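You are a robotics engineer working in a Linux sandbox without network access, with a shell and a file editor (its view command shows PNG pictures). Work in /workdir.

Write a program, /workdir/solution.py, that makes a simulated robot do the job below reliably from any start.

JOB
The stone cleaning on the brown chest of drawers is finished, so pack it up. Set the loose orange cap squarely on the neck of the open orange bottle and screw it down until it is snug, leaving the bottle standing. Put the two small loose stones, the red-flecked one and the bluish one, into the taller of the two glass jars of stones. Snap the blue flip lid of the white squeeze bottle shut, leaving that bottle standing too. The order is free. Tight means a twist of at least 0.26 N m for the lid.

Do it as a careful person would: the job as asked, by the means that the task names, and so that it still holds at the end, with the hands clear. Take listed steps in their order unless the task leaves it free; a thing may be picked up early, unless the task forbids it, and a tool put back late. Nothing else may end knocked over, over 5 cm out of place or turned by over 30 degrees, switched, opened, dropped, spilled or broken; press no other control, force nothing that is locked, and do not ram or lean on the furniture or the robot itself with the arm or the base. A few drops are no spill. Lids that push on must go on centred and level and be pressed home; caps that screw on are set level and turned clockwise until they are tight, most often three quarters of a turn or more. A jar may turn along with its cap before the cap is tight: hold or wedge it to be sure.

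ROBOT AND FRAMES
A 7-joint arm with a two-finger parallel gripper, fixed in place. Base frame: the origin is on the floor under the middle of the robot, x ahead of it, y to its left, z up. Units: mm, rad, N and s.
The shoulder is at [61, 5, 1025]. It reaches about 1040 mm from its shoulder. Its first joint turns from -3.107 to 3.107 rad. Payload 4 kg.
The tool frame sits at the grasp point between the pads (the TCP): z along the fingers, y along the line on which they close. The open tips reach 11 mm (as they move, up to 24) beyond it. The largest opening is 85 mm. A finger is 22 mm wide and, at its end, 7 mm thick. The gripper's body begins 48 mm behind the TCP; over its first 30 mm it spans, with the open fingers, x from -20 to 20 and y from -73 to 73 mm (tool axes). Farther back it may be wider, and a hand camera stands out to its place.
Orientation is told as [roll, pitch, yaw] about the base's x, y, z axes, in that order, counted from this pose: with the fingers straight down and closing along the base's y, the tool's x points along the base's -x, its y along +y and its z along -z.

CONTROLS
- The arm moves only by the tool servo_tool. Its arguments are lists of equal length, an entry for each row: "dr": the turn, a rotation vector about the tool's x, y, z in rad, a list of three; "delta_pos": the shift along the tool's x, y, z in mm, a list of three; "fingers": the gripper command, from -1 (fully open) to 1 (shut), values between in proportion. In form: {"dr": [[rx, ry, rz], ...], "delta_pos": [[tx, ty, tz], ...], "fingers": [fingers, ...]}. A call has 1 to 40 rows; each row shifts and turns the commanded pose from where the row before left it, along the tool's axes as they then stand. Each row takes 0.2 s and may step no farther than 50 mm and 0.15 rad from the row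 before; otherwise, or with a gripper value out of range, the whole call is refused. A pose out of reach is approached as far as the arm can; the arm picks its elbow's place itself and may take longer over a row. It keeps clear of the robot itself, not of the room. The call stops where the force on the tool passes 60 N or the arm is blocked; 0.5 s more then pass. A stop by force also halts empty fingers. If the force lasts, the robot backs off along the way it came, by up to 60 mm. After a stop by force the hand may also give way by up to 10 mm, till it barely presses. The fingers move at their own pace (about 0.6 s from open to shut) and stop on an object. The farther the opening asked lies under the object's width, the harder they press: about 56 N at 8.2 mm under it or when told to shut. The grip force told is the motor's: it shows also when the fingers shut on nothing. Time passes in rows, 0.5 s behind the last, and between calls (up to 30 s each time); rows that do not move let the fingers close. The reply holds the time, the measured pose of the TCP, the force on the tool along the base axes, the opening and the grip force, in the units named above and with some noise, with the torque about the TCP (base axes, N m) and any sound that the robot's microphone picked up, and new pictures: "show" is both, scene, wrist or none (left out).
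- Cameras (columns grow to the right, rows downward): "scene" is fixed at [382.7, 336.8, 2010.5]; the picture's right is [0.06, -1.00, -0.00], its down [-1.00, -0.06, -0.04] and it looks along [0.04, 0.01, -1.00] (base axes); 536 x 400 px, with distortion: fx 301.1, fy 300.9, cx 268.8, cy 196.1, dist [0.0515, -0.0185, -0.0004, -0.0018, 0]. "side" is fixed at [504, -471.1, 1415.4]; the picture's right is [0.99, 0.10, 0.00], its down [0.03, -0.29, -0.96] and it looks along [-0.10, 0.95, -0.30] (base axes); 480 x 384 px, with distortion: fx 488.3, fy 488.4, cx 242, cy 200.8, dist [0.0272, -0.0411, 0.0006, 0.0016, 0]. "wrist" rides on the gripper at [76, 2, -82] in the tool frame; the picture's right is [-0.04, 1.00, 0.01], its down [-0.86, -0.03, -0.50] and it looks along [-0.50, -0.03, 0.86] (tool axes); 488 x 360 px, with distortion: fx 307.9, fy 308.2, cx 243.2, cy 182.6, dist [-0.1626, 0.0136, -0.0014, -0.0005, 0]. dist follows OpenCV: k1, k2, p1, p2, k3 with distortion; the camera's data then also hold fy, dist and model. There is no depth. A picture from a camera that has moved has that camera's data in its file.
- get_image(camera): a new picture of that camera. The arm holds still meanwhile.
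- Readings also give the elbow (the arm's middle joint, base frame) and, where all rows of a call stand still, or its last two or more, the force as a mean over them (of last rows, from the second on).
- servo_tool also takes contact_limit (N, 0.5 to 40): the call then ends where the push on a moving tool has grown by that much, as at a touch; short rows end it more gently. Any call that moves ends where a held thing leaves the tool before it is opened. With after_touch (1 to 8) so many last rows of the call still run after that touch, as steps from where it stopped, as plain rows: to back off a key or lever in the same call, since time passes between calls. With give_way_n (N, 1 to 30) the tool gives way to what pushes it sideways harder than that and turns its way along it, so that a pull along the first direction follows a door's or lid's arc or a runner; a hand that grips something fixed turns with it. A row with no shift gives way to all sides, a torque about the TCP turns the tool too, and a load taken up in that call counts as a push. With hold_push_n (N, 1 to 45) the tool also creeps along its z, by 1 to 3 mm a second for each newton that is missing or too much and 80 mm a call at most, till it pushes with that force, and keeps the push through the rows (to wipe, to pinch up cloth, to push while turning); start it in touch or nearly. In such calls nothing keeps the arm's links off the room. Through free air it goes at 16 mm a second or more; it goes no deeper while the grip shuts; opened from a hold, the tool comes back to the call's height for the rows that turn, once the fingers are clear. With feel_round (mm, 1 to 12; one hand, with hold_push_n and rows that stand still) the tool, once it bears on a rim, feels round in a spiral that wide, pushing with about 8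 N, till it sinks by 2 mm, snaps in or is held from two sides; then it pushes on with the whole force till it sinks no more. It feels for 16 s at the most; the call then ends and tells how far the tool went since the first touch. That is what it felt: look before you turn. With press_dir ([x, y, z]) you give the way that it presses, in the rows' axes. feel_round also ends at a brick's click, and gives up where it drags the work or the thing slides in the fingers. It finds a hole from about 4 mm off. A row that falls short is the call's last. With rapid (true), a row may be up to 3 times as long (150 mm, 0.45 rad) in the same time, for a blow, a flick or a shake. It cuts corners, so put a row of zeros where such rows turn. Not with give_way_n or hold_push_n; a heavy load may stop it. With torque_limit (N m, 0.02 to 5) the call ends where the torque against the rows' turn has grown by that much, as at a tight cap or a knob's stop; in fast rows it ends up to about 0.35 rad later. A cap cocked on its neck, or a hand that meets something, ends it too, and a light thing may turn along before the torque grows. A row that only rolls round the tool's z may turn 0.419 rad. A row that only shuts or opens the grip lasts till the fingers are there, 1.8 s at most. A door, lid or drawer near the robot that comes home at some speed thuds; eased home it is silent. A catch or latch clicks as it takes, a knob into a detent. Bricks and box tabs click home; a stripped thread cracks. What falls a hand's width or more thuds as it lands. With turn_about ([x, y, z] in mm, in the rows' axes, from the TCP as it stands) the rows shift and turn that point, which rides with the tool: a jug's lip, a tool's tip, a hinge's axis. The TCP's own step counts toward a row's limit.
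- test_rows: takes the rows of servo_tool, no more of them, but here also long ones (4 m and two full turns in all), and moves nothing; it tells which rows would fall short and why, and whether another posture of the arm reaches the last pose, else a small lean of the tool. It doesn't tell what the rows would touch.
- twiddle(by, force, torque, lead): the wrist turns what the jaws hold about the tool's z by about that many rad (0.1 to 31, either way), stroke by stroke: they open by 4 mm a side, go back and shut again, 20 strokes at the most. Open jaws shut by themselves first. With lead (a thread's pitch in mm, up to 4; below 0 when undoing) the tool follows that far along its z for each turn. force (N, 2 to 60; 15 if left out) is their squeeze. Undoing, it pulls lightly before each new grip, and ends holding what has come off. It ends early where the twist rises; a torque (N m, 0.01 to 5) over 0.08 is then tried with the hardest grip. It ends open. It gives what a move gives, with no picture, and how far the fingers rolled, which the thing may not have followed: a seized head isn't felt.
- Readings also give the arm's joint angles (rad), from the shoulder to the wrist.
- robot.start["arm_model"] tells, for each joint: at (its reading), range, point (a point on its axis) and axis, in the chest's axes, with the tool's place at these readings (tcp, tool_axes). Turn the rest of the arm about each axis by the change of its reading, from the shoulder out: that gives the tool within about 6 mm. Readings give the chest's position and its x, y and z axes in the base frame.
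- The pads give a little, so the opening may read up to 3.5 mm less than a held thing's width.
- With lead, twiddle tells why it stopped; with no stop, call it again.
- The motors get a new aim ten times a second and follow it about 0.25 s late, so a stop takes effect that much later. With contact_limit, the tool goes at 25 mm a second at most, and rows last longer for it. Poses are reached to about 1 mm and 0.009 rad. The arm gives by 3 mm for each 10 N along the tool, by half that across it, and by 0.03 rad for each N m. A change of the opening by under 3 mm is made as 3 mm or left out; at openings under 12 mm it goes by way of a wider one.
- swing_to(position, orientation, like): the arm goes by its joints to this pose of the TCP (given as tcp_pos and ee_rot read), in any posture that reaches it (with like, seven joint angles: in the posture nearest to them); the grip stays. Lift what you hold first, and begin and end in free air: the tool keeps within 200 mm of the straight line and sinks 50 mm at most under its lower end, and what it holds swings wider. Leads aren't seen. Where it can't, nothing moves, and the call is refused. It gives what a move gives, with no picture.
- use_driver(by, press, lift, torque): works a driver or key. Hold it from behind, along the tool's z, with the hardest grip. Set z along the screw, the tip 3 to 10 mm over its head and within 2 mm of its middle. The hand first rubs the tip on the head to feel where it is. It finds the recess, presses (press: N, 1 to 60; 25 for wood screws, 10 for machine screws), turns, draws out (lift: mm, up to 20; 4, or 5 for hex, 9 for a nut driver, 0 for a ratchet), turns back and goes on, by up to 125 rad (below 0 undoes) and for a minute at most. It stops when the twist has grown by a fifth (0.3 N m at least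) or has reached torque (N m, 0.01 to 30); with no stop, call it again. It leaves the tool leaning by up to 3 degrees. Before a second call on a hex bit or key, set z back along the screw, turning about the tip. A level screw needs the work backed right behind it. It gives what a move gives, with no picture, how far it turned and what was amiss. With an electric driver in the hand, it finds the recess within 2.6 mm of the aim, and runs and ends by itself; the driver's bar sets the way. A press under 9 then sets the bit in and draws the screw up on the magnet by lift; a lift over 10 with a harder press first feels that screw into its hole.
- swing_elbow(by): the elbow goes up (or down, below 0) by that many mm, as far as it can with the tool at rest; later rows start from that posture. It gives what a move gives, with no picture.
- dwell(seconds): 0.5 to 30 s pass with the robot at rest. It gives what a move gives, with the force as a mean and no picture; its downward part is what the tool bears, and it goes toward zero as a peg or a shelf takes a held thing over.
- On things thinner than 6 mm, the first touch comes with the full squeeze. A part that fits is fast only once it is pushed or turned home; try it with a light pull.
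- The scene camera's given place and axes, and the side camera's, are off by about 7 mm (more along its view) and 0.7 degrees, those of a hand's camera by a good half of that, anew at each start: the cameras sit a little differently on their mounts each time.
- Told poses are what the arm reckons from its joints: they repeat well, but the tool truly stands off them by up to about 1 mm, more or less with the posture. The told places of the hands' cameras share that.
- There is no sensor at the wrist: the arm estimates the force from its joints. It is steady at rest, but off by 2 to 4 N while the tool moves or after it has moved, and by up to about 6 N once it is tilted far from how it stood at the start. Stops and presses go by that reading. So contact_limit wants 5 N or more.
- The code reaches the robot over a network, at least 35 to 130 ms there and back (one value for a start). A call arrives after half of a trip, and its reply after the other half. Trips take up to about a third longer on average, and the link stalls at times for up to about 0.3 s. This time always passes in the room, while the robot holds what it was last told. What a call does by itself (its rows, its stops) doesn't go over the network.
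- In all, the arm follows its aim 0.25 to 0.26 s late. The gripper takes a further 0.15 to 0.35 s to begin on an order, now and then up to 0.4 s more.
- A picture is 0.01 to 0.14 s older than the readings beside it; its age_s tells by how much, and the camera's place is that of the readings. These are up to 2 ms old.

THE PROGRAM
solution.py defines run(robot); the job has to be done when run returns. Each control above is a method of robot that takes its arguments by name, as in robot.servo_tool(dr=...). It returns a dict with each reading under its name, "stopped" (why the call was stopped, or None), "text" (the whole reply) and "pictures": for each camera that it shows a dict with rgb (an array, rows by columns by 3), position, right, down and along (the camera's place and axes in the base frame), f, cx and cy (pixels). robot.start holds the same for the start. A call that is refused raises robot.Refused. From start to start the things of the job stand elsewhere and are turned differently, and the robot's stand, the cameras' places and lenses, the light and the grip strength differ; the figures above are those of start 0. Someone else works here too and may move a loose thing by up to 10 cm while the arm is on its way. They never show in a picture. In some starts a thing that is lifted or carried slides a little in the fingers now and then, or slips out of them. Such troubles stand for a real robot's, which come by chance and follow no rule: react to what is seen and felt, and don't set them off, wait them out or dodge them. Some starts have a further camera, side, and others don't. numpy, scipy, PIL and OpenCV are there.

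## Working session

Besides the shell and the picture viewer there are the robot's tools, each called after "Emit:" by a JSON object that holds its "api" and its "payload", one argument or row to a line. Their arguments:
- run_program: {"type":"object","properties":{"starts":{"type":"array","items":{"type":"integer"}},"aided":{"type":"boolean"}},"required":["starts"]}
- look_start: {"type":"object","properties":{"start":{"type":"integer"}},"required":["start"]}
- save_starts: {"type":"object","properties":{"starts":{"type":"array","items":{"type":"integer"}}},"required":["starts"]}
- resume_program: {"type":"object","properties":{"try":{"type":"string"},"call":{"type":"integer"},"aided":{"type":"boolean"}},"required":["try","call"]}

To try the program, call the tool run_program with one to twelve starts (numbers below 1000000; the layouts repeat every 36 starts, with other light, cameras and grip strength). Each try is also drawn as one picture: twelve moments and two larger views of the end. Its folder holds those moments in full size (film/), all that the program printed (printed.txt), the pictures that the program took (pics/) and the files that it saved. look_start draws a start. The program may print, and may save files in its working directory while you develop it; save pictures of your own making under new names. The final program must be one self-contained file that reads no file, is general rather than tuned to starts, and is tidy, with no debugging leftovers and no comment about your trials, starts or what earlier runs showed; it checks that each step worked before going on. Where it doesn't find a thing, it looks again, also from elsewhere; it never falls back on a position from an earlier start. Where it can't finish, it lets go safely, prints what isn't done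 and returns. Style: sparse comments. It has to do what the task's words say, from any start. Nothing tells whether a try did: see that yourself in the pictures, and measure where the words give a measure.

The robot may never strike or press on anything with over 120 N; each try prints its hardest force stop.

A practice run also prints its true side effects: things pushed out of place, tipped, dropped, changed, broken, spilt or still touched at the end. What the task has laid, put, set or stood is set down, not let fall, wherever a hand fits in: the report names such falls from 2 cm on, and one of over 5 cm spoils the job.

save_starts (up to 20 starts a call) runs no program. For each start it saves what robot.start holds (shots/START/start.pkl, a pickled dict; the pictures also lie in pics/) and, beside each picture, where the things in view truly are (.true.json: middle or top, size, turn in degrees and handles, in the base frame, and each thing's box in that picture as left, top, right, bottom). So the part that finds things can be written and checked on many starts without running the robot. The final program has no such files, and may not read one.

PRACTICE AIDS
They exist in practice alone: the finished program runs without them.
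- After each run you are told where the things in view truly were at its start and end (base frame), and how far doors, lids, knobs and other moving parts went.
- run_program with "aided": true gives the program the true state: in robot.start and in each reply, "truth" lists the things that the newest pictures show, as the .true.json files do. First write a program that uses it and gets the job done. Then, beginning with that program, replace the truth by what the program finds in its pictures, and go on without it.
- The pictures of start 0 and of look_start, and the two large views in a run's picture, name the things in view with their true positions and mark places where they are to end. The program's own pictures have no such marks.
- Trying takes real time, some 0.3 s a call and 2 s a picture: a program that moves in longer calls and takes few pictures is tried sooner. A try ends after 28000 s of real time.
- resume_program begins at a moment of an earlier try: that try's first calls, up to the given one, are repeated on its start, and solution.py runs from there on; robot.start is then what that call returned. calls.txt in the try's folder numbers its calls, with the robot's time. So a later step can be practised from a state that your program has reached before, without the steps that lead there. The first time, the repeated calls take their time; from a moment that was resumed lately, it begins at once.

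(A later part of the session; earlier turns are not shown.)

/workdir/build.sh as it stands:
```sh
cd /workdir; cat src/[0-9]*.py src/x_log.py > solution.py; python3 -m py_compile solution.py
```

```bash
cd /workdir && wc -l src/* && cat src/60_job.py
```

```text
  179 src/10_geom.py
  138 src/20_arm.py
   70 src/25_top.py
   36 src/27_room.py
   81 src/30_calib.py
   46 src/35_map.py
  252 src/40_find.py
   64 src/45_scene.py
  130 src/50_move.py
  624 src/60_job.py
   22 src/e1.py
   23 src/e2.py
   22 src/e3.py
   19 src/e4.py
   37 src/e5.py
   71 src/e6.py
   10 src/e7.py
   22 src/e8.py
   14 src/e9.py
   70 src/x_base.py
   65 src/x_log.py
 1995 total
# ---------------------------------------------------------------- the job

def worth(clearance):
    """What a clearance counts for in choosing a way: much while it is small."""
    return np.where(clearance > -1.5, 22 * np.tanh(clearance / 13), -np.inf)


def turned(pose, centre, angle):
    """This pose turned anticlockwise about the upright through `centre`."""
    turn = rot(UP * angle)
    return centre + turn @ (pose[0] - centre), turn @ pose[1]


def moved(poses, offset):
    return [(position + offset, axes) for position, axes in poses]


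def foot_in_hand(axes, width, gap, slide=0.0):
    """Where, in the tool frame, a thing's foot lies when the tips that pinch it clear the top by `gap`."""
    up = axes[..., 2, :]
    x = np.clip(slide - 15 * up[..., 0], -7, 7)
    height = gap + x * up[..., 0] + 11 * np.abs(up[..., 0]) + (width / 2 + 10) * np.abs(up[..., 1])
    return np.stack([x, 0 * x, 0 * x + tip_reach(width)], -1) - up * np.asarray(height)[..., None]


def flap_push(lid, axes):
    """For shut fingers held so: the TCP's way that folds the flap down, and its leverage at the start."""
    radius, out = lid[3], heading(lid[4])
    pin, hinge = np.cross(UP, out), lid[:3] + out * 1.05 * radius

    def touch(angle, spot):
        """Where the TCP stands to touch the flap's rim, or its face (None), and which way it pushes."""
        length, face = -rot(pin * angle) @ out, rot(pin * angle) @ UP
        point, push, overhang = hinge + radius * (0.4 * face + 1.85 * length), -face, 0.0
        if spot is not None:
            spoke = length * np.cos(spot) + pin * np.sin(spot)
            point, overhang = hinge + radius * (0.4 * face + 1.05 * length + spoke), 12.0
            push = unit(np.cross(axes[:, 2], np.cross(face, spoke)))
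            push *= -np.sign(push @ (spoke + 0.01 * face))
        corner = np.clip(push @ axes * 4, -1, 1) * [11, 7.5, 0] + UP * (tip_reach(0) - overhang)
        return point - axes @ corner, push, push @ np.cross(point - hinge, pin)

    spot = max(np.linspace(-1.0, 1.0, 11), key=lambda s: touch(lid[5], s)[2])
    stops = [touch(angle, spot if axes[:, 2] @ rot(pin * angle) @ UP > 0.05 else None)
             for angle in np.linspace(max(lid[5], 0.35), 0.15, 12)]
    start, push, leverage = stops[0]
    return [start - 11 * push] + [stop[0] for stop in stops], leverage


class Load(collections.namedtuple("Load", "foot pitch way opening")):
    """A thing in the hand: its foot in the tool frame, and how the hand came down to it."""

    @property
    def outline(self):
        ring = heading(around(16)) * (self.opening / 2 - 6)
        return self.foot + np.vstack([ring - UP, ring + 27 * UP]) @ self.way[0][1]


class Screwer:
    """Turns a cap that sits on its neck, with a new grip at either end of the hand's free stroke."""

    LEAD, THREAD = 0.64, 4.7  # mm for each rad; rad until it is down

    def __init__(self, arm, foot, stroke):
        self.arm, self.foot, self.stroke = arm, foot, stroke
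        self.level, self.opening = self.cap()[2], arm.width + 15
        self.used = self.total = 0.0
        self.hardest = 52.0

    def cap(self):
        return self.arm.position + self.arm.axes @ self.foot

    def wind(self, angle, shift=0.0, rate=0.14, **options):
        """Turn the hand clockwise about the cap while it shifts."""
        position, axes = self.arm.aim
        centre = position + axes @ self.foot
        parts = np.linspace(0, 1, int(abs(angle) / rate) + 2)[1:]
        self.arm.move([turned((position + shift * part, axes), centre + shift * part, -angle * part)
                       for part in parts], **options)
        angle -= wrap(rotvec(self.arm.aim[1] @ axes.T)[2] + angle)
        self.used += angle
        return angle

    def ease(self, angle=0.0, rise=1.0):
        """Take the pressure off."""
        self.wind(angle, self.arm.position + rise * UP - self.arm.aim[0], step=8)

    def crept(self):
        """How far the hand has slid down the cap."""
        return self.level - self.LEAD * np.clip(self.total, 0, self.THREAD) - self.cap()[2]

    def make_room(self, angle):
        """Grip anew if the stroke has no room for this turn, or the grip has slid."""
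        if not (-0.01 < self.used + angle < self.stroke and -7 < self.crept() < 2 and self.arm.holding):
            self.ease()
            self.arm.grip(self.opening)
            self.wind(self.stroke * (angle < 0) - self.used, UP * (self.crept() + 3))
            self.arm.grip(0, rest=2)
            if not self.arm.holding:
                raise Trouble("the fingers lost the cap")

    def twist(self, angle, push):
        self.make_room(angle)
        self.arm.bear_down(push, 2)
        self.total += self.wind(angle, -self.LEAD * angle * UP)

    def turn_bottle_back(self, angle):
        """Off the chest by a hair, the bottle follows without the cap coming undone."""
        count = int(angle / (self.stroke - 0.05)) + 1
        for _ in range(count):
            self.make_room(-angle / count)
            self.ease(rise=9)
            self.wind(-angle / count, rate=0.07)
            self.arm.shift(-9 * UP, step=2)

    def wrench(self):
        """One hard stroke; tell whether the pads held. Pressed with 50 N, the bottle resists some 0.5 N m."""
        arm = self.arm
        self.make_room(0.62)
        arm.bear_down(self.hardest, 2.5)
        dev_twist(self, 0, 1)
        if self.crept() < 3:
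            self.total += self.wind(0.3, rate=0.11)
        held = self.crept() < 3 and not arm.stopped
        dev_twist(self, 0, 1)
        if not held:
            self.hardest = max(26, 0.85 * self.hardest if arm.stopped else 0.95 * arm.force[2])
        elif arm.force[2] < self.hardest - 10:
            self.wind(0.12, arm.thrust(self.hardest))
            dev_twist(self, 0, 1)
        self.ease(0.1)
        return held

    def release(self):
        """Keep turning clockwise while the fingers open, so that they cannot drag the cap back."""
        self.wind(0.1, rate=0.015, opening=self.opening)


class Job(Looker):
    def __init__(self, robot):
        super().__init__(robot)
        self.scene = self.hinge = None
        self.done = []
        self.doubted = {}
        self.way_out = []
        self.surveys = 0

    def survey(self, earlier=()):
        """Look the whole chest over, each time from other places."""
        self.room = Room(self.top, lambda points: ceiling(self.top, points))
        if not self.load:
            self.arm.grip(OPEN)
        views = self.overview((0, 60, -60)[self.surveys % 3])
        self.surveys += 1
        if earlier:
            self.calibrate(views)
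            views += earlier
            self.top.rise_to(top_height(views, self.top))
            self.top = exact_top(views, self.top, self.arm.shoulder)
        self.scene = Scene(views, self.top, CAP in self.done)
        self.room = self.scene.room()
        dev_scene(self)

    def rising(self, pose, direction, straight, room, opening):
        """A way up into free air that is straight at first, then leans and dodges as needed; or None."""
        arm, body = self.arm, hand_points(opening)
        way = [(pose[0] + direction * d, pose[1]) for d in np.linspace(0, straight, 4)]
        if not all(arm.reaches(*p) for p in way):
            return None
        dodges = np.random.default_rng(0).uniform(-1, 1, (400, 6)) * np.linspace(0, 1, 400)[:, None]
        shifts, turns = dodges[:, :3] * [12, 12, 0], dodges[:, 3:] * 0.13
        costs, turns = 0.2 * norm(shifts) + 25 * norm(turns), Rotation.from_rotvec(turns).as_matrix()
        while way[-1][0][2] < 1.35 * self.top.z + 40:
            positions, axes = way[-1][0] + shifts + UP * 20, turns @ way[-1][1]
            smooth = np.abs(arm.posture(positions, axes) - arm.posture(*way[-1])).max(1) < 0.6
            good = np.flatnonzero(arm.reaches(positions, axes) & smooth)
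            if not len(good):
                return None
            best = good[np.argmin(costs[good])]
            if room.clearance([(positions[best], axes[best])], body) < 22:
                best = good[np.argmax(2 * worth(room.gaps(positions[good], axes[good], body)) - costs[good])]
            way.append((positions[best], axes[best]))
        return way

    def withdraw(self):
        """Back up the way that the hand came down."""
        self.way_out = [pose for pose in self.way_out if pose[0][2] > self.arm.position[2] + 3]
        if not self.arm.move(self.way_out, step=20):
            raise Trouble("the hand did not get back up")
        self.way_out = []

    def approach(self, poses):
        if not self.arm.move(poses, step=20, contact_limit=9):
            raise Trouble("the hand " + (self.arm.stopped or "fell short"))

    def carry_to(self, way):
        """Bring the load to the upper end of this way."""
        self.travel(way[-1], step=25)
        self.way_out = way
        self.check_load()

    def check_load(self):
        if not self.arm.holding:
            raise Trouble("it slipped out of the fingers")

    def doubt(self, name, place):
        """A thing seems to have moved: look anew, unless a new look has just put it in the same place."""
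        earlier, self.doubted[name] = self.doubted.get(name), place.copy()
        if earlier is None or not near(place, earlier, 4):
            raise Trouble("the " + name + " is no longer where it was seen")

    def let_go(self, opening):
        self.arm.grip(opening, rest=3)
        self.arm.aim, self.load = self.arm.pose, None

    # ------------------------------------------------------------ picking up

    def plan_pick(self, room, place, width, opening, grasps, costs):
        """The best way down to a thing, and its clearance; grasps are rows of yaw, pitch, roll, slide and gap."""
        arm, body = self.arm, hand_points(opening)
        axes = tool_axes(*grasps[:, :3].T)
        feet = foot_in_hand(axes, width, grasps[:, 4], grasps[:, 3])
        positions = at_height(place, self.top.z) - np.einsum("nij,nj->ni", axes, feet)
        costs = costs + 0.3 * np.abs(arm.posture(positions, axes)[:, 6]) + 2 * ~arm.reaches(positions, axes, 0.15)
        costs *= (opening - width) / 18  # the narrower grasp is for where room counts most
        good = np.flatnonzero(arm.reaches(positions, axes, 0.02))
        hopes = worth(room.gaps(positions[good], axes[good], body)) - costs[good]
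        best, load, clearance = -np.inf, None, -np.inf
        for hope, i in sorted(zip(hopes, good), reverse=True)[:40]:
            for direction in (UP, -axes[i][:, 2]):
                way = hope > best + 0.5 and self.rising((positions[i], axes[i]), direction, 36, room, opening)
                free = room.clearance(way, body) if way else -np.inf
                if worth(free) - costs[i] > best:
                    best, load, clearance = worth(free) - costs[i], Load(feet[i], grasps[i, 1], way, opening), free
                    note = opening, grasps[i], round(float(free), 1), arm.posture(*way[0])
        if load: print("# plan", *note)
        return load, clearance

    def look_at(self, name):
        """Two close pictures of a small thing, and its rough place."""
        if name not in self.scene.small:
            raise Trouble("it was not found")
        place = self.scene.small[name]
        views = self.tour([(place + self.top.along * side + UP * 0.5 * self.top.z, place, 0) for side in (-70, 40)])
        self.scene.views += views
        return views, place

    def pick(self, name, place, width, grasps, costs, locate):
        """Take a thing up; `locate` tells its exact place from a last picture."""
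        arm, scene = self.arm, self.scene
        dev_err(name, place)
        for spare, give, need in ((18, 0, 9), (9, 0, 1.5), (9, 1, 1.5), (9, 2, 1.5), (9, 3, -1.5)):
< truncated lines 295-350 >
...               merit = worth(room.clearance([low], body)) - 20 * abs(pitch) - 0.7 * abs(self.arm.posture(*low)[6])
                plans.append((merit, low, pitch))
        for _, low, pitch in sorted(plans, key=lambda plan: -plan[0]):
            way = self.rising(low, -low[1][:, 2], 75, room, 40)
            if way and room.clearance(way, body) > 4:
                print("# drop", (pitch, room.clearance(way, body)))
                return way
        raise Trouble("the hand has no room at the jar")

    def pick_stone(self, name):
        """Take a stone, across its narrow side if there is room, for there it cannot twist out."""
        views, place = self.look_at(name)
        patch = fit_stone(views, self.top, place)
        grasps = combinations(around(72), np.arange(-8, 13) * 0.08, np.arange(-3, 4) * 0.05, [-5, 0, 5], [4])
        grasps[:, 4] -= 18 * np.abs(grasps[:, 2])
        spans = np.ptp(patch @ heading(around(72) + np.pi / 2).T, axis=0)
        costs = np.abs(grasps) @ [0, 10, 28, 0.4, 0] + 0.8 * np.interp(grasps[:, 0], around(72), spans - spans.min())
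        self.pick(name, patch.mean(0), round(0.039 * self.top.z), grasps, costs,
                  lambda views, place: fit_stone(views, self.top, place).mean(0))

    def pack_stone(self, name):
        arm = self.arm
        if len(self.scene.jars) < 2:
            raise Trouble("the two jars were not found")
        self.pick_stone(name)
        jar = self.scene.jars[0]
        way = self.plan_drop(jar, self.load.foot)
        self.carry_to(way)
        if not shows_stack(self.snap(), jar):
            self.doubt(JAR, jar)
        self.approach(way[:0:-1])
        arm.move(moved(way[:1], 14 * way[0][1][:, 2]), step=2, contact_limit=5)
        self.check_load()
        print("# rim", arm.position[2] - way[0][0][2], arm.width)
        if not arm.stopped or arm.position[2] > way[0][0][2] + 20:
            raise Trouble("the hand did not feel the jar's rim at the expected depth")
        arm.shift(-2.5 * arm.axes[:, 2])
        self.let_go(arm.width + 6)
        self.withdraw()
        arm.grip(0)
        if arm.holding:
            raise Trouble("it stayed between the fingers")
        dev_jar(self, name)

    # ------------------------------------------------------------ the cap

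    def plan_turns(self, room, mouth, pitch, foot):
        """The pose that seats the cap at the start of the longest free clockwise stroke, and that stroke."""
        arm, body, yaws = self.arm, hand_points(60), -around(48)
        poses = [(mouth[:3] - 2 * UP - tool_axes(yaw, pitch) @ foot, tool_axes(yaw, pitch)) for yaw in yaws]
        good = [arm.reaches(*pose, 0.03) and arm.reaches(pose[0] + UP * 36, pose[1])
                and room.clearance([pose], body) >= 12 for pose in poses]
        runs = [(good[i:] + good[:i] + [False]).index(False) for i in range(48)]
        return poses[np.argmax(runs)], (max(runs) - 1) * 2 * np.pi / 48

    def pick_cap(self, room, mouth):
        """Take the cap with a lean of the tool that also lets it turn on the bottle."""
        width, height = 2 * mouth[3] + 6.5, 1.45 * mouth[3]
        strokes = {pitch: self.plan_turns(room, mouth, pitch, foot_in_hand(tool_axes(0, pitch), width, 6))[1]
                   for pitch in np.arange(-12, 17) * 0.05}
        grasps = combinations(around(144), [pitch for pitch in strokes if strokes[pitch] > 0.7], [0], [0], [6])
        if not len(grasps):
            raise Trouble("the hand has no room at the bottle")

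        def locate(views, place):
            guess = [*place[:2], self.top.z + height - 1, width / 2]
            ring, score = fit_ring(views, more_orange, guess, [9, 9, 0, 2], depth=height - 2)
            print("# cap", ring - guess, score)
            if score < 0.45:
                raise Trouble("it is not where it was seen")
            return ring[:3]

        costs = np.array([22 * abs(pitch) + 4 / strokes[pitch] for pitch in grasps[:, 1]])
        self.pick(CAP, locate(*self.look_at(CAP)), width, grasps, costs, locate)

    def follow_cap(self):
        """Look whether the level cap has slid along the fingers, and keep its foot up to date."""
        arm, view = self.arm, self.snap()
        view.usable[:] = True
        slides, height = np.arange(-12, 24, 0.25), 0.61 * arm.width
        feet = self.load.foot - np.outer(slides, UP)
        rings = np.insert(arm.position + feet @ arm.axes.T + UP * (height - 1), 3, arm.width / 2 - 0.5, 1)
        best = np.argmax(sum(ring_score([view], warm_edge, rings, gap, height - 2) for gap in (1, 2))
                         - 0.005 * np.abs(slides))
        print("# slid", slides[best])
        if abs(slides[best]) > 2.5:
            self.load = self.load._replace(foot=feet[best])

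    def sees_mouth(self, mouth):
        """From just above, look past the held cap whether the mouth is at this place."""
        arm, hover = self.arm, self.arm.aim
        rim = mouth[:3] + heading(around(20)) * mouth[3]
        for aside in (0, 20, 40, 60):
            self.approach(moved([hover], -aside * unit(hover[1][:, 0] * [1, 1, 0])))
            view = self.snap()
            if view.sees(rim).mean() > 0.7:
                break
        ring, score = fit_ring([view], hollow, mouth, [8, 8, 0, 0])
        print("# mouth close", aside, (ring - mouth)[:2], score)
        arm.aim = arm.pose
        self.approach([hover])
        return score > 0.35 and norm(ring - mouth) < 3.5

    def seat_cap(self, mouth, axes):
        """Dab the cap down in widening rings until it slides over the neck."""
        arm = self.arm
        for offset in [0 * UP, *heading(around(6)) * 1.1, *heading(around(12)) * 2.1]:
            seated = [(mouth[:3] + offset - axes @ self.load.foot, axes)]
            arm.move(moved(seated, 21 * UP), step=5, contact_limit=9)
            arm.move(moved(seated, -18 * UP), step=2, contact_limit=6)
            touched = arm.stopped
            self.check_load()
            self.follow_cap()
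            if touched and (arm.position + arm.axes @ self.load.foot)[2] < mouth[2] + 6:
                print("# seat", offset[:2], arm.position - seated[0][0])
                return
            arm.shift(4 * UP)
            arm.settle()
        raise Trouble("the cap did not go over the neck")

    def tighten(self, screwer, mouth, yaw):
        """Run the cap down until the bottle turns along, then wrench it; tell whether that worked."""
        def bottle_turn(guess):
            yaws = yaw - guess + np.arange(-0.7, 0.7, 0.02)
            turn = yaw - bottle_yaw([self.snap()], self.top, at_height(screwer.cap(), mouth[2]), yaws)
            lags.append(round(np.degrees(turn)))
            return turn

        turn, lags = 0.0, []
        for _ in range(32):
            screwer.twist(0.3, 10)
            turn = bottle_turn(turn)
            if turn > 0.26:
                break
        else:
            return False
        for _ in range(18):
            if turn > -0.2:
                screwer.turn_bottle_back(turn + 0.4)
                turn = bottle_turn(-0.4)
            before, held = turn, screwer.wrench()
            turn = bottle_turn(before + 0.2)
            if held and turn > before + 0.22:
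                break
        self.scene.mouth[:2], self.scene.yaw = screwer.cap()[:2], yaw - turn
        print("# lags", len(lags), *lags[13:], screwer.total)
        return screwer.total > 0.7 * screwer.THREAD

    def screw_cap(self):
        arm, top = self.arm, self.top
        if self.scene.mouth is None:
            raise Trouble("the orange bottle was not found")
        views = self.circle(self.scene.mouth[:3], 200)
        self.calibrate(views)
        mouth, score = fit_ring(views, hollow, self.scene.mouth, [5, 5, 12, 2])
        print("# mouth", score); dev_err(BOTTLE, mouth)
        if score < 0.45:
            raise Trouble("the bottle's open mouth was not found")
        yaw = bottle_yaw(views, top, mouth, np.arange(-0.2, 3.4, 0.02))
        room = self.scene.room(BOTTLE)
        self.pick_cap(room, mouth)
        load = self.load._replace(opening=round(arm.width) + 15)
        seated, stroke = self.plan_turns(room, mouth, load.pitch, load.foot)
        way = self.rising(seated, UP, 36, room, load.opening)
        if stroke < 0.65 or not way:
            raise Trouble("the hand has no room at the bottle")
        self.carry_to(way)
        self.approach(way[:2:-1])
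        self.follow_cap()
        if not self.sees_mouth(mouth):
            self.doubt(BOTTLE, mouth)
        self.seat_cap(mouth, seated[1])
        arm.grip(load.opening)  # it settles squarely on the neck
        arm.shift(arm.axes @ (self.load.foot - load.foot))
        arm.grip(0, rest=2)
        self.load = load
        self.check_load()
        dev_bottle(self)
        screwer = Screwer(arm, load.foot, stroke)
        tight = self.tighten(screwer, mouth, yaw)
        for _ in range(0 if tight else int(min(screwer.total, screwer.THREAD) / 0.3) + 3):
            screwer.twist(-0.3, 25)
        dev_twist(screwer, 0, 0)
        low = arm.pose
        self.way_out = self.rising(low, UP, 36, room, load.opening) or moved([low], 36 * UP)
        if not tight:
            place = np.r_[screwer.cap()[:2], mouth[2:]]
            screwer.ease(rise=32)
            if self.sees_mouth(place):
                raise Trouble("the cap did not take the thread")
            arm.move([low], step=3)
        screwer.release()
        self.let_go(load.opening)
        self.withdraw()
        dev_bottle(self)
        if not tight:
            raise Trouble("the cap is on, but may not be tight")

    # ------------------------------------------------------------ the flip lid

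    def plan_flap(self, lid):
        arm, room, body = self.arm, self.scene.room(LID), hand_points(0)
        plans = []
        for lean, side, yaw in itertools.product(np.arange(0, 1.25, 0.15), around(16), around(12)):
            axes = rot(heading(side) * lean) @ tool_axes(yaw + lid[4])
            if (lean == 0 and side) or not arm.reaches(lid[:3] + UP * 15 - 24 * axes[:, 2], axes):
                continue
            places, leverage = flap_push(lid, axes)
            if arm.reaches(np.array(places), axes, 0.02).all():
                merit = min(leverage, 18) - 10 * lean - abs(arm.posture(places[0], axes)[6]) - abs(np.sin(2 * yaw))
                plans.append((merit, [(place, axes) for place in places], lean, leverage))
        for need in (14, 5):
            for _, path, lean, leverage in sorted(plans, key=lambda plan: -plan[0]):
                if room.clearance(path, body) >= need:
                    ways = [self.rising(pose, -pose[1][:, 2], 40, room, 0) for pose in (path[0], path[-1])]
                    if all(ways) and room.clearance(ways[0] + ways[1], body) >= need:
                        print("# flap", lean, leverage, need)
                        return path, *ways
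        raise Trouble("the hand has no room at the flip lid")

    def measure_lid(self):
        if self.scene.lid is None:
            raise Trouble("the blue lid was not found")
        guess, spread = [*self.scene.lid, 19, 0, 1.4], [16, 16, 14, 3, np.pi, 1.4]
        if self.hinge is not None:  # a flap that is down hides which side its hinge is on
            guess[4], spread[4] = self.hinge, 0.05
        lid, score = fit_lid(self.circle(self.scene.lid, 230), guess, spread)
        print("# lid", lid, score)
        if score < 0.45:
            raise Trouble("the blue lid is not where it was seen")
        return lid

    def shut_lid(self):
        arm, lid = self.arm, self.measure_lid()
        path, way_in, way_out = self.plan_flap(lid)
        self.travel(way_in[-1])
        seen, score = fit_lid([self.snap()], lid, [10, 10, 0, 0, 0, 0])
        print("# lid close", (seen - lid)[:2], score)
        if score < 0.2 or norm(seen - lid) > 5:
            raise Trouble("the blue lid is no longer where it was seen")
        arm.grip(0)
        self.way_out = way_in
        self.approach(way_in[::-1])
        self.hinge, arm.heard = lid[4], ""
        arm.move(path, step=3, contact_limit=9)
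        if norm(arm.position - path[-1][0]) > 8:
            raise Trouble("the flap did not fold down")
        self.way_out = way_out
        arm.shift(-16 * UP, step=1.5, contact_limit=6)
        rest = arm.pose
        if "click" not in arm.heard:
            arm.bear_down(52, 8)
        print("# press", arm.position - rest[0], arm.aim[0] - rest[0], arm.force, arm.heard)
        if "click" not in arm.heard and 24 < arm.force[2] < 48:
            arm.shift(arm.thrust(52))
            print("# thrust", arm.position - rest[0], arm.force, arm.heard, arm.stopped)
        arm.move([rest], step=8)
        self.withdraw()
        dev_lid(self)
        if "click" not in arm.heard:
            raise Trouble("the lid did not click")

    # ------------------------------------------------------------ the whole job

    def recover(self):
        """After a trouble, bring the hand into free air and set down what it holds."""
        arm = self.arm
        for again in range(4):
            try:
                arm.settle()
                if not arm.holding:
                    self.load = None
                if not self.way_out and self.room.clearance([arm.pose], hand_points(round(arm.width))) < 20:
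                    self.way_out = self.rising(arm.pose, UP, 5, self.room, round(arm.width)) or []
                self.withdraw()
                if self.load and again:
                    self.survey()
                if self.load:
                    self.put_down()
                return
            except Trouble as trouble:
                print("while backing off:", trouble)
        raise Trouble("the hand does not get free")

    def attempt(self, name, step):
        """Try a step a few times, looking anew after each failure; the hand ends empty."""
        for _ in range(3):
            try:
                if self.scene is None:
                    self.survey()
                self.arm.grip(OPEN)
                step()
                self.done.append(name)
                return
            except Trouble as trouble:
                print(f"{name}: {trouble}")
                self.recover()
                self.scene = None

    def work(self):
        self.survey(self.get_ready())
        steps = {CAP: self.screw_cap, RED_STONE: lambda: self.pack_stone(RED_STONE),
                 BLUE_STONE: lambda: self.pack_stone(BLUE_STONE), LID: self.shut_lid}
        for name in 2 * list(steps):
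            TAG[0] = name
            if name not in self.done:
                self.attempt(name, steps[name])


def run(robot):
    job = Job(robot)
    try:
        job.work()
    except (Trouble, robot.Refused) as trouble:
        print("gave up:", trouble)
    for name in (CAP, RED_STONE, BLUE_STONE, LID):
        print(f"{name}: {'done' if name in job.done else 'NOT done'}")
```

```bash
cd /workdir && cat src/20_arm.py src/50_move.py src/x_log.py
```

```text
# ---------------------------------------------------------------- the arm

class Arm:
    """Readings, the commanded pose, and a simple elbow-up model of the joints."""

    LOWEST = np.array([-2.2, 0.05, -1, 0.3, -2.0, 0.3, -3.0])
    HIGHEST = np.array([1.5, 2.0, 1, 2.47, 2.0, 1.97, 3.0])

    def __init__(self, robot):
        self.robot = robot
        model = robot.start["arm_model"]
        points = np.array(model["point"])
        self.shoulder = at_height(points[0], points[1][2]) + robot.start["chest position"]
        self.upper, self.fore = norm(points[3] - points[1]), norm(points[5] - points[3])
        self.hand = norm(np.array(model["tcp"]) - points[5])
        self.heard = ""
        self.read(robot.start)
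        self.aim = self.pose
        self.opening = min(self.width, OPEN)
        camera = View(robot.start["pictures"]["wrist"])
        self.camera_at = (camera.eye - self.position) @ self.axes
        self.camera_axes = self.axes.T @ camera.axes

    def read(self, reply):
        self.reply = reply
        self.position = np.array(reply["tcp_pos"], float)
        self.axes = Rotation.from_euler("xyz", reply["ee_rot"]).as_matrix() @ DOWN
        self.pose = self.position, self.axes
        self.force = np.array(reply.get("mean force", reply["ft_force"]), float)
        self.moment = np.array(reply["moment"], float)
        self.width = float(reply["grip_width"])
        self.holding = self.width > 8 and reply["gripper_force"] > 5
        self.joints = np.array(reply["joint angles"], float)
        self.stopped = reply["stopped"]
        self.fell_short = "out of reach" in reply["text"]
        self.heard += str(reply.get("heard") or "")

    def posture(self, position, axes):
        """The joint angles for one pose or many."""
        wrist = position - self.hand * axes[..., 2] - self.shoulder
        a, b = self.upper, self.fore
        span = np.clip(norm(wrist), a - b + 1, a + b - 0.01)
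        elbow = np.pi - np.arccos((a * a + b * b - span * span) / (2 * a * b))
        lift = np.arccos(unit(wrist)[..., 2]) - np.arccos((a * a + span * span - b * b) / (2 * a * span))
        out, slope = heading(bearing(wrist)), np.asarray(lift + elbow)[..., None]
        fore, side = out * np.sin(slope) + UP * np.cos(slope), np.cross(UP, out)
        m = np.stack([np.cross(side, fore), side, fore], -2) @ axes
        return np.stack([bearing(wrist), lift, 0 * lift, elbow, -np.arctan2(m[..., 1, 2], m[..., 0, 2]),
                         np.arccos(np.clip(m[..., 2, 2], -1, 1)), np.arctan2(m[..., 2, 1], m[..., 2, 0])], -1)

    def pose_of(self, q):
        upper = rot(UP * q[0]) @ rot([0, q[1], 0])
        fore = upper @ rot([0, q[3], 0])
        axes = fore @ rot(-UP * q[4]) @ rot([0, q[5], 0]) @ rot(UP * (np.pi - q[6]))
        return self.shoulder + self.upper * upper[:, 2] + self.fore * fore[:, 2] + self.hand * axes[:, 2], axes

    def reaches(self, position, axes, spare=0.0):
        q = self.posture(position, axes)
        return np.all((q > self.LOWEST + spare) & (q < self.HIGHEST - spare), -1)

    def eased(self, position, axes):
        """This pose, with the tool leant just as far as it takes to reach it; or None."""
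        leans = np.outer(np.arange(0, 1.2, 0.03), [1, -1]).reshape(-1, 1)
        leant = Rotation.from_rotvec(leans * unit(np.cross(position - self.shoulder, UP))).as_matrix() @ axes
        good = np.flatnonzero(self.reaches(position, leant))
        return (position, leant[good[0]]) if len(good) else None

    def move(self, poses, step=40.0, turn=0.14, opening=None, rest=0, **options):
        """Go through these poses in straight legs; tell whether the last one was reached."""
        if opening is not None:
            self.opening = float(np.clip(opening, 0, OPEN))
        shifts, turns = [], []
        position, axes = self.aim
        for target, target_axes in poses:
            swing = rotvec(axes.T @ target_axes)
            count = int(np.ceil(max(norm(target - position) / step, norm(swing) / turn, 1e-6)))
            for i in range(count):
                shifts.append(((target - position) @ axes @ rot(swing * i / count) / count).tolist())
                turns.append((swing / count).tolist())
            position, axes = target, target_axes
        shifts += [[0.0] * 3] * rest
        turns += [[0.0] * 3] * rest
        for i in range(0, len(shifts), 40):
            fingers = [1 - 2 * self.opening / OPEN] * len(shifts[i:i + 40])
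            self.read(self.robot.servo_tool(dr=turns[i:i + 40], delta_pos=shifts[i:i + 40],
                                            fingers=fingers, **options))
            if self.stopped or self.fell_short:
                self.aim = self.pose
                return False
        self.aim = position, axes
        return True

    def shift(self, offset, **options):
        return self.move([(self.aim[0] + offset, self.aim[1])], **options)

    def grip(self, opening, rest=1):
        self.move([], opening=opening, rest=rest)

    def settle(self):
        """In free air: take the measured pose as the commanded one."""
        self.move([], rest=1)
        self.aim = self.pose

    def bear_down(self, force, sink=np.inf):
        """From a touch, push down with this force without drifting aside.

        It ends early at a click, where the hand has sunk by `sink`, or where the arm would count as blocked."""
        start, self.heard = self.position + 24 * self.axes[:, 2], ""
        for _ in range(24):
            lack = min(force - self.force[2], 2 * (31 + self.aim[0][2] - self.position[2]))
            drift = self.position + 24 * self.axes[:, 2] - start
            if abs(lack) < 2 or drift[2] < -sink:
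                break
            if not self.shift(-at_height(drift, np.clip(0.45 * lack, -9, 4)), step=3) or "click" in self.heard:
                break

    def thrust(self, force):
        """The shift that raises the present push to this force; a stretched arm gives too much to keep it up."""
        return (self.aim[0] - self.position) * (force / max(self.force[2], force / 2.1) - 1)

    def swing(self, position, axes):
        """Go by the joints into the elbow-up posture; tell whether the arm found a way."""
        try:
            self.read(self.robot.swing_to(position=position.tolist(), like=self.posture(position, axes).tolist(),
                                          orientation=Rotation.from_matrix(axes @ DOWN).as_euler("xyz").tolist()))
        except self.robot.Refused:
            return False
        self.aim = self.pose if self.stopped else (position, axes)
        return not self.stopped

    def camera_poses(self, eyes, target, yaws, nod):
        """The tool's poses that have the camera at `eyes` see `target` by `nod` above the picture's middle."""
        along = unit(target - eyes)
        right = unit(np.cross(along, heading(yaws)))
        axes = np.stack([right, np.cross(along, right), along], -1) @ rot([-nod, 0, 0]) @ self.camera_axes.T
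        return eyes - axes @ self.camera_at, axes


# ---------------------------------------------------------------- moving and looking

class Looker:
    """Takes the hand about above the chest, and pictures with it."""

    def __init__(self, robot):
        self.robot = robot
        self.arm = Arm(robot)
        self.calibration = Calibration()
        self.top = self.room = self.load = None

    def route(self, poses, straight=0.0):
        """Poses along the way that the joints would take, or nearer to the straight line."""
        arm, path = self.arm, []
        for first, last in zip(poses, poses[1:]):
            a, b = arm.posture(*first), arm.posture(*last)
            count = int(np.abs((a - b) * [3, 3, 0, 2, 1, 1, 0.6]).max() / 0.2) + 2
            for t in np.linspace(0, 1, count + 1)[1:-1]:
                position, axes = arm.pose_of(a + (b - a) * t)
                line = first[0] + (last[0] - first[0]) * t
                path.append(arm.eased(position + (line - position) * straight, axes) or (position, axes))
            path.append(last)
        return path

    def travel(self, pose, **options):
        arm, body = self.arm, hand_points(round(self.arm.width))
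        need = min(25, self.room.clearance([arm.aim, pose], body) - 5)
        lifts = [UP * up - self.top.back * out for up, out in
                 ((0, 0), (40, 0), (80, 0), (60, 50), (130, 0), (120, 100), (190, 0), (190, 150))]
        for lift, straight in itertools.product(lifts, (0.0, 1.0)):
            via = [arm.eased(position + lift, axes) for position, axes in (arm.aim, pose) if lift.any()]
            path = self.route([arm.aim] + [p for p in via if p] + [pose], straight)
            if self.room.clearance(path, body) >= need:
                break
        else:
            raise Trouble("the hand has no free way")
        arrived = arm.move(path, **options)
        if arm.stopped and "robot's body" not in arm.stopped:
            raise Trouble("the arm " + arm.stopped)
        if not arrived or abs(arm.joints[2]) > 0.3 and self.room.clearance([pose], body) > 24:
            if not arm.swing(*pose) and not arrived:
                raise Trouble("the arm fell short")

    def viewpoint(self, eye, target, spin):
        """The easy and free pose that comes nearest to seeing `target` from `eye`."""
        arm, body = self.arm, hand_points(round(self.arm.width))
        steps = np.arange(-10, 11) * (20 + 1.5 * np.abs(np.arange(-10, 11)))
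        tries = combinations(steps, steps, [-80, -40, 0, 40, 90, 150], around(16))
        found = []
        for nod in (0.12, 0.3, -0.05):
            positions, axes = arm.camera_poses(eye + tries[:, :3], target, tries[:, 3], nod)
            q = arm.posture(positions, axes)
            good = (arm.reaches(positions, axes, 0.04) & (q[:, 1] > 0.22) & (np.abs(q[:, 0] + 0.15) < 1.5)
                    & (np.abs(q[:, 6]) < 2.2) & (axes[:, 2, 2] < -0.45))
            cost = (norm(tries[:, :3] * [1, 1, 0.6]) / 25 + 0.5 * np.abs(q[:, 6] - spin)
                    + 0.4 * norm(q - arm.joints) + 6 * abs(nod - 0.12))
            found += zip(cost[good], positions[good], axes[good])
        for _, position, axes in sorted(found, key=lambda f: f[0]):
            if self.room.clearance([(position, axes)], body) > 29:
                return position, axes
        raise Trouble("no place to look from")

    def snap(self):
        """A picture of the hand camera from where it is."""
        self.arm.move([], rest=1, show="wrist")
        view = View(self.arm.reply["pictures"]["wrist"])
        view.correct(self.calibration.mount)
        view.mask_fingers(*self.arm.pose, self.arm.width)
        if self.load:
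            view.usable &= ~view.cover(self.arm.position + self.load.outline @ self.arm.axes.T)
        classify(view, self.top)
        return view

    def tour(self, sights):
        """Pictures of (eye, target, wrist angle); those that can't be had are left out."""
        views = []
        for sight in sights:
            try:
                self.travel(self.viewpoint(*sight))
            except Trouble as trouble:
                print("#", trouble)
                if self.arm.stopped:
                    raise
                continue
            views.append(self.snap())
        if len(views) < min(2, len(sights)):
            raise Trouble("too few pictures")
        return views

    def circle(self, point, height, radius=85):
        """Pictures of a point from four sides, the last from nearly above."""
        away = unit(at_height(point - self.arm.shoulder, 0))
        return self.tour([(point + (away * u + np.cross(UP, away) * w) * radius + UP * height, point, 0)
                          for u, w in ((-0.3, 1), (-1, 0), (-0.3, -1), (0.2, 0))])

    def calibrate(self, views):
        for view in views:
            self.calibration.add(view)
        self.calibration.solve()

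    def get_ready(self):
        """Rise into the elbow-up posture and find the level of the chest's top."""
        arm = self.arm
        if arm.position[2] < 1250:
            arm.move([(at_height(arm.position, 1250), arm.axes)])
        scene = View(self.robot.start["pictures"]["scene"])
        top = self.top = rough_top(scene, arm.shoulder)
        self.room = Room(top, lambda points: ceiling(top, points) * 1.4)
        out = bearing(arm.position - arm.shoulder)
        spin = np.clip(arm.posture(*arm.pose)[6], -2, 2)
        for turned, z, distance in itertools.product((1, 0.5, 0), (1260, 1235), (440, 400, 470)):
            if arm.swing(at_height(arm.shoulder + heading(out) * distance, z), tool_axes(out + spin * turned)):
                break
        middle = np.clip(top.local(arm.shoulder)[0], -200, 100)
        views = self.tour([(top.point([middle + along, back, 590]), top.point([0.5 * middle, 0, 0]), turn * np.sign(spin))
                           for along, back, turn in ((-160, -60, 1.6), (0, -140, 0.5), (0, 20, -0.5), (160, -60, -1.6))])
        self.calibrate(views)
        z = top_height(views, top)
        self.top = Top(scene.on_level(scene.project(top.grid(10.0).reshape(-1, 3)), z), z, arm.shoulder)
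        self.room = Room(self.top, lambda points: ceiling(self.top, points))
        return views

    def overview(self, shift=0.0):
        top = self.top
        stops = [(along, -0.9) for along in (0.65, 0.3, -0.05, -0.4, -0.75)]
        stops += [(along, 0.25) for along in (-0.95, -0.65, -0.35, -0.05, 0.25, 0.6)]
        return self.tour([(top.point([along * top.half[0] + shift, back * top.half[1], 0.6 * top.z]),
                           top.point([0.85 * along * top.half[0], 0, 0]), 0) for along, back in stops])


import pickle, builtins
_f=open('out.txt','w')
def print(*a,**k):
    builtins.print(*a,file=_f,flush=True,**k)
    if str(a[0])[0] not in "#@" and not str(a[0]).endswith(": done"): builtins.print(str(a[0])[:90],*a[1:])
np.set_printoptions(precision=2,suppress=True,linewidth=200)
LOG=[]; TRUTH={}; TAG=['']
class Spy:
    def __init__(s,r):
        s._r=r; s.start=r.start; s.Refused=r.Refused; s._note('start',{},r.start)
    def _note(s,n,k,o):
        LOG.append((n,TAG[0],k,o))
        for t in o.get('truth') or []: TRUTH[t['name']]=t
    def __getattr__(s,n):
        def f(**k):
            o=getattr(s._r,n)(**k); s._note(n,k,o); return o
        return f
_run=run
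def run(robot):
    try: _run(Spy(robot))
    except Exception:
        import traceback; print(traceback.format_exc()); builtins.print('EXCEPTION')
    finally: pickle.dump(LOG,open('log.pkl','wb'))
TN={RED_STONE:'jasper stone',BLUE_STONE:'sodalite stone',CAP:'lid',BOTTLE:'cleaner bottle',JAR:'tall jar',LID:'cream cleanser flip lid'}
def dev(f):
    def g(*a):
        if TRUTH:
            try: f(*a)
            except KeyError as e: print('dev?',e)
    return g
def _c(n): return np.array(TRUTH[TN[n]]['centre'])
@dev
def dev_scene(j):
    s=j.scene
    print('@ z',j.top.z-TRUTH['tall jar']['foot_top_z'][0],j.top.half.round(),{n[:3]:int(norm((p[:3]-_c(n))[:2])) for n,p in [*s.small.items(),(BOTTLE,s.mouth),(LID,s.lid)]+[(JAR,p) for p in s.jars[:1]] if p is not None})
@dev
def dev_err(n,p): print('@ err',n[:8],p[:2]-_c(n)[:2])
@dev
def dev_held(j,n,foot):
    j.robot.get_image(camera='wrist'); t=TRUTH[TN[n]]
    print('@ held',(_c(n)-j.arm.position)@j.arm.axes-foot,t['tilt'],j.arm.width)
@dev
def dev_jar(j,n):
    a=_c(n); o=j.robot.get_image(camera='wrist'); t=TRUTH['tall jar']; rim=at_height(t['centre'],t['foot_top_z'][1]-.268*t['size'][2]); R=rot(UP*np.radians(t['yaw']+122))
    F=[f for f in o['truth'] if f['name']=='field stone' and norm((f['centre']-rim)[:2])<50]
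    print('@ JAR k%.2f'%(t['size'][2]/225),((a-rim)@R).round(),'to',[((_c(k)-rim)@R).round() for k in (RED_STONE,BLUE_STONE) if k==n or k in j.done],'stack',[(*((f['centre']-rim)@R).round().astype(int).tolist()[:2],f['tilt']) for f in sorted(F,key=lambda f:-f['centre'][2])])
B0=[]
def dev_turn(j,total):
    B0.append(TRUTH['cleaner bottle']['yaw']); a=j.arm
    j.robot.get_image(camera='wrist'); b=TRUTH['cleaner bottle']; d=np.degrees(wrap(np.radians(B0[0]-b['yaw']))); m=-a.moment@a.axes[:,2]
    print('%d:%d%s'%(np.degrees(total),m*100,'/%d'%d if abs(d)>.5 else ''),end=' ')
    return abs(d)>14 or m>.8
@dev
def dev_bottle(j):
    j.robot.get_image(camera='wrist'); b=TRUTH['cleaner bottle']; c=TRUTH['lid']
    print('@ bottle',b['centre'],b['yaw'],b['tilt'],'cap',c['centre'],c['yaw'],c['tilt'])
@dev
def dev_lid(j):
    j.robot.get_image(camera='wrist'); b=TRUTH['cream cleanser']
    print('@ lid',TRUTH[TN[LID]]['now'],b['centre'],b['yaw'],b['tilt'])
TW=[]
def dev_twist(s,angle,push):
    a=s.arm
    if push!=10: TW.append('%d:%d'%(a.force[2],100*(a.moment+np.cross(a.position-s.cap(),a.force)/1000)[2]))
    if push==0: print('# tw',*TW,'sunk %.1f'%(s.level-s.cap()[2]),'G',a.reply['gripper_force'])
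```

```bash
cd /workdir && sed -n 255,330p src/60_job.py; sh build.sh; ls runs | tail -5
```

```text
                break
        else:
            raise Trouble("the hand has no room at it")
        print("# give", give)
        arm.grip(load.opening)
        self.travel(load.way[-1])
        way = self.way_out = load.way
        self.approach(way[:2:-1])
        offset = locate([self.snap()], place) - place
        dev_err(name, place + offset)
        if norm(offset) > max(clearance, 6):
            raise Trouble("it is no longer where it was seen")
        arm.aim = arm.pose
        way[:4] = moved(way[:4], offset)
        if not arm.move(way[2::-1], step=6, contact_limit=7) and norm(arm.position - way[0][0]) > 5:
            raise Trouble("the hand did not get down to it")
        arm.grip(width + 5)
        arm.grip(0, rest=2)
        print("# width", arm.width)
        if not 0.5 * width < arm.width < width + 8:
            arm.grip(load.opening)
            raise Trouble("the fingers missed it")
        self.load = load
        del scene.small[name]
        self.withdraw()
        self.check_load()

    def put_down(self):
        """Set the load on a free spot of the top, near where it was taken from."""
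        arm, load = self.arm, self.load
        position, axes = load.way[0]
        places = self.top.grid(15.0, -45).reshape(-1, 3) - axes @ load.foot
        all_axes, body = np.broadcast_to(axes, (len(places), 3, 3)), hand_points(load.opening)
        merits = worth(self.room.gaps(places, all_axes, np.vstack([body, load.outline]))) - 0.02 * norm(places - position)
        ways = (self.rising((places[i], axes), UP, 36, self.room, load.opening) for i in np.argsort(-merits)[:200])
        way = next((way for way in ways if way and self.room.clearance(way, body) > 8), load.way)
        self.carry_to(way)
        self.approach(way[:0:-1])
        arm.move(moved(way[:1], -3 * UP), step=2, contact_limit=5)
        self.let_go(load.opening)
        self.withdraw()

    # ------------------------------------------------------------ the stones

    def plan_drop(self, jar, foot):
        """The most upright way down into the jar."""
        room, body = self.scene.room(JAR), hand_points(40)
        rim = at_height(jar, self.top.z + JAR_HEIGHTS[0] * jar[3])
        plans = []
        for pitch, yaw in itertools.product(np.arange(-3, 7) * 0.1, around(24)):
            axes = tool_axes(yaw, pitch)
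            low = rim - UP * 50 - axes @ foot, axes
            if self.arm.reaches(*low, 0.03) and self.arm.reaches(low[0] - 75 * axes[:, 2], axes):
                merit = worth(room.clearance([low], body)) - 20 * abs(pitch) - 0.7 * abs(self.arm.posture(*low)[6])
                plans.append((merit, low, pitch))
        for _, low, pitch in sorted(plans, key=lambda plan: -plan[0]):
            way = self.rising(low, -low[1][:, 2], 75, room, 40)
            if way and room.clearance(way, body) > 4:
                print("# drop", (pitch, room.clearance(way, body)))
                return way
        raise Trouble("the hand has no room at the jar")

    def pick_stone(self, name):
        """Take a stone, across its narrow side if there is room, for there it cannot twist out."""
        views, place = self.look_at(name)
        patch = fit_stone(views, self.top, place)
        grasps = combinations(around(72), np.arange(-8, 13) * 0.08, np.arange(-3, 4) * 0.05, [-5, 0, 5], [4])
        grasps[:, 4] -= 18 * np.abs(grasps[:, 2])
        spans = np.ptp(patch @ heading(around(72) + np.pi / 2).T, axis=0)
        costs = np.abs(grasps) @ [0, 10, 28, 0.4, 0] + 0.8 * np.interp(grasps[:, 0], around(72), spans - spans.min())
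        self.pick(name, patch.mean(0), round(0.039 * self.top.z), grasps, costs,
                  lambda views, place: fit_stone(views, self.top, place).mean(0))

    def pack_stone(self, name):
        arm = self.arm
        if len(self.scene.jars) < 2:
021_start15
021_start3
021_start4
021_start6
021_start9
```

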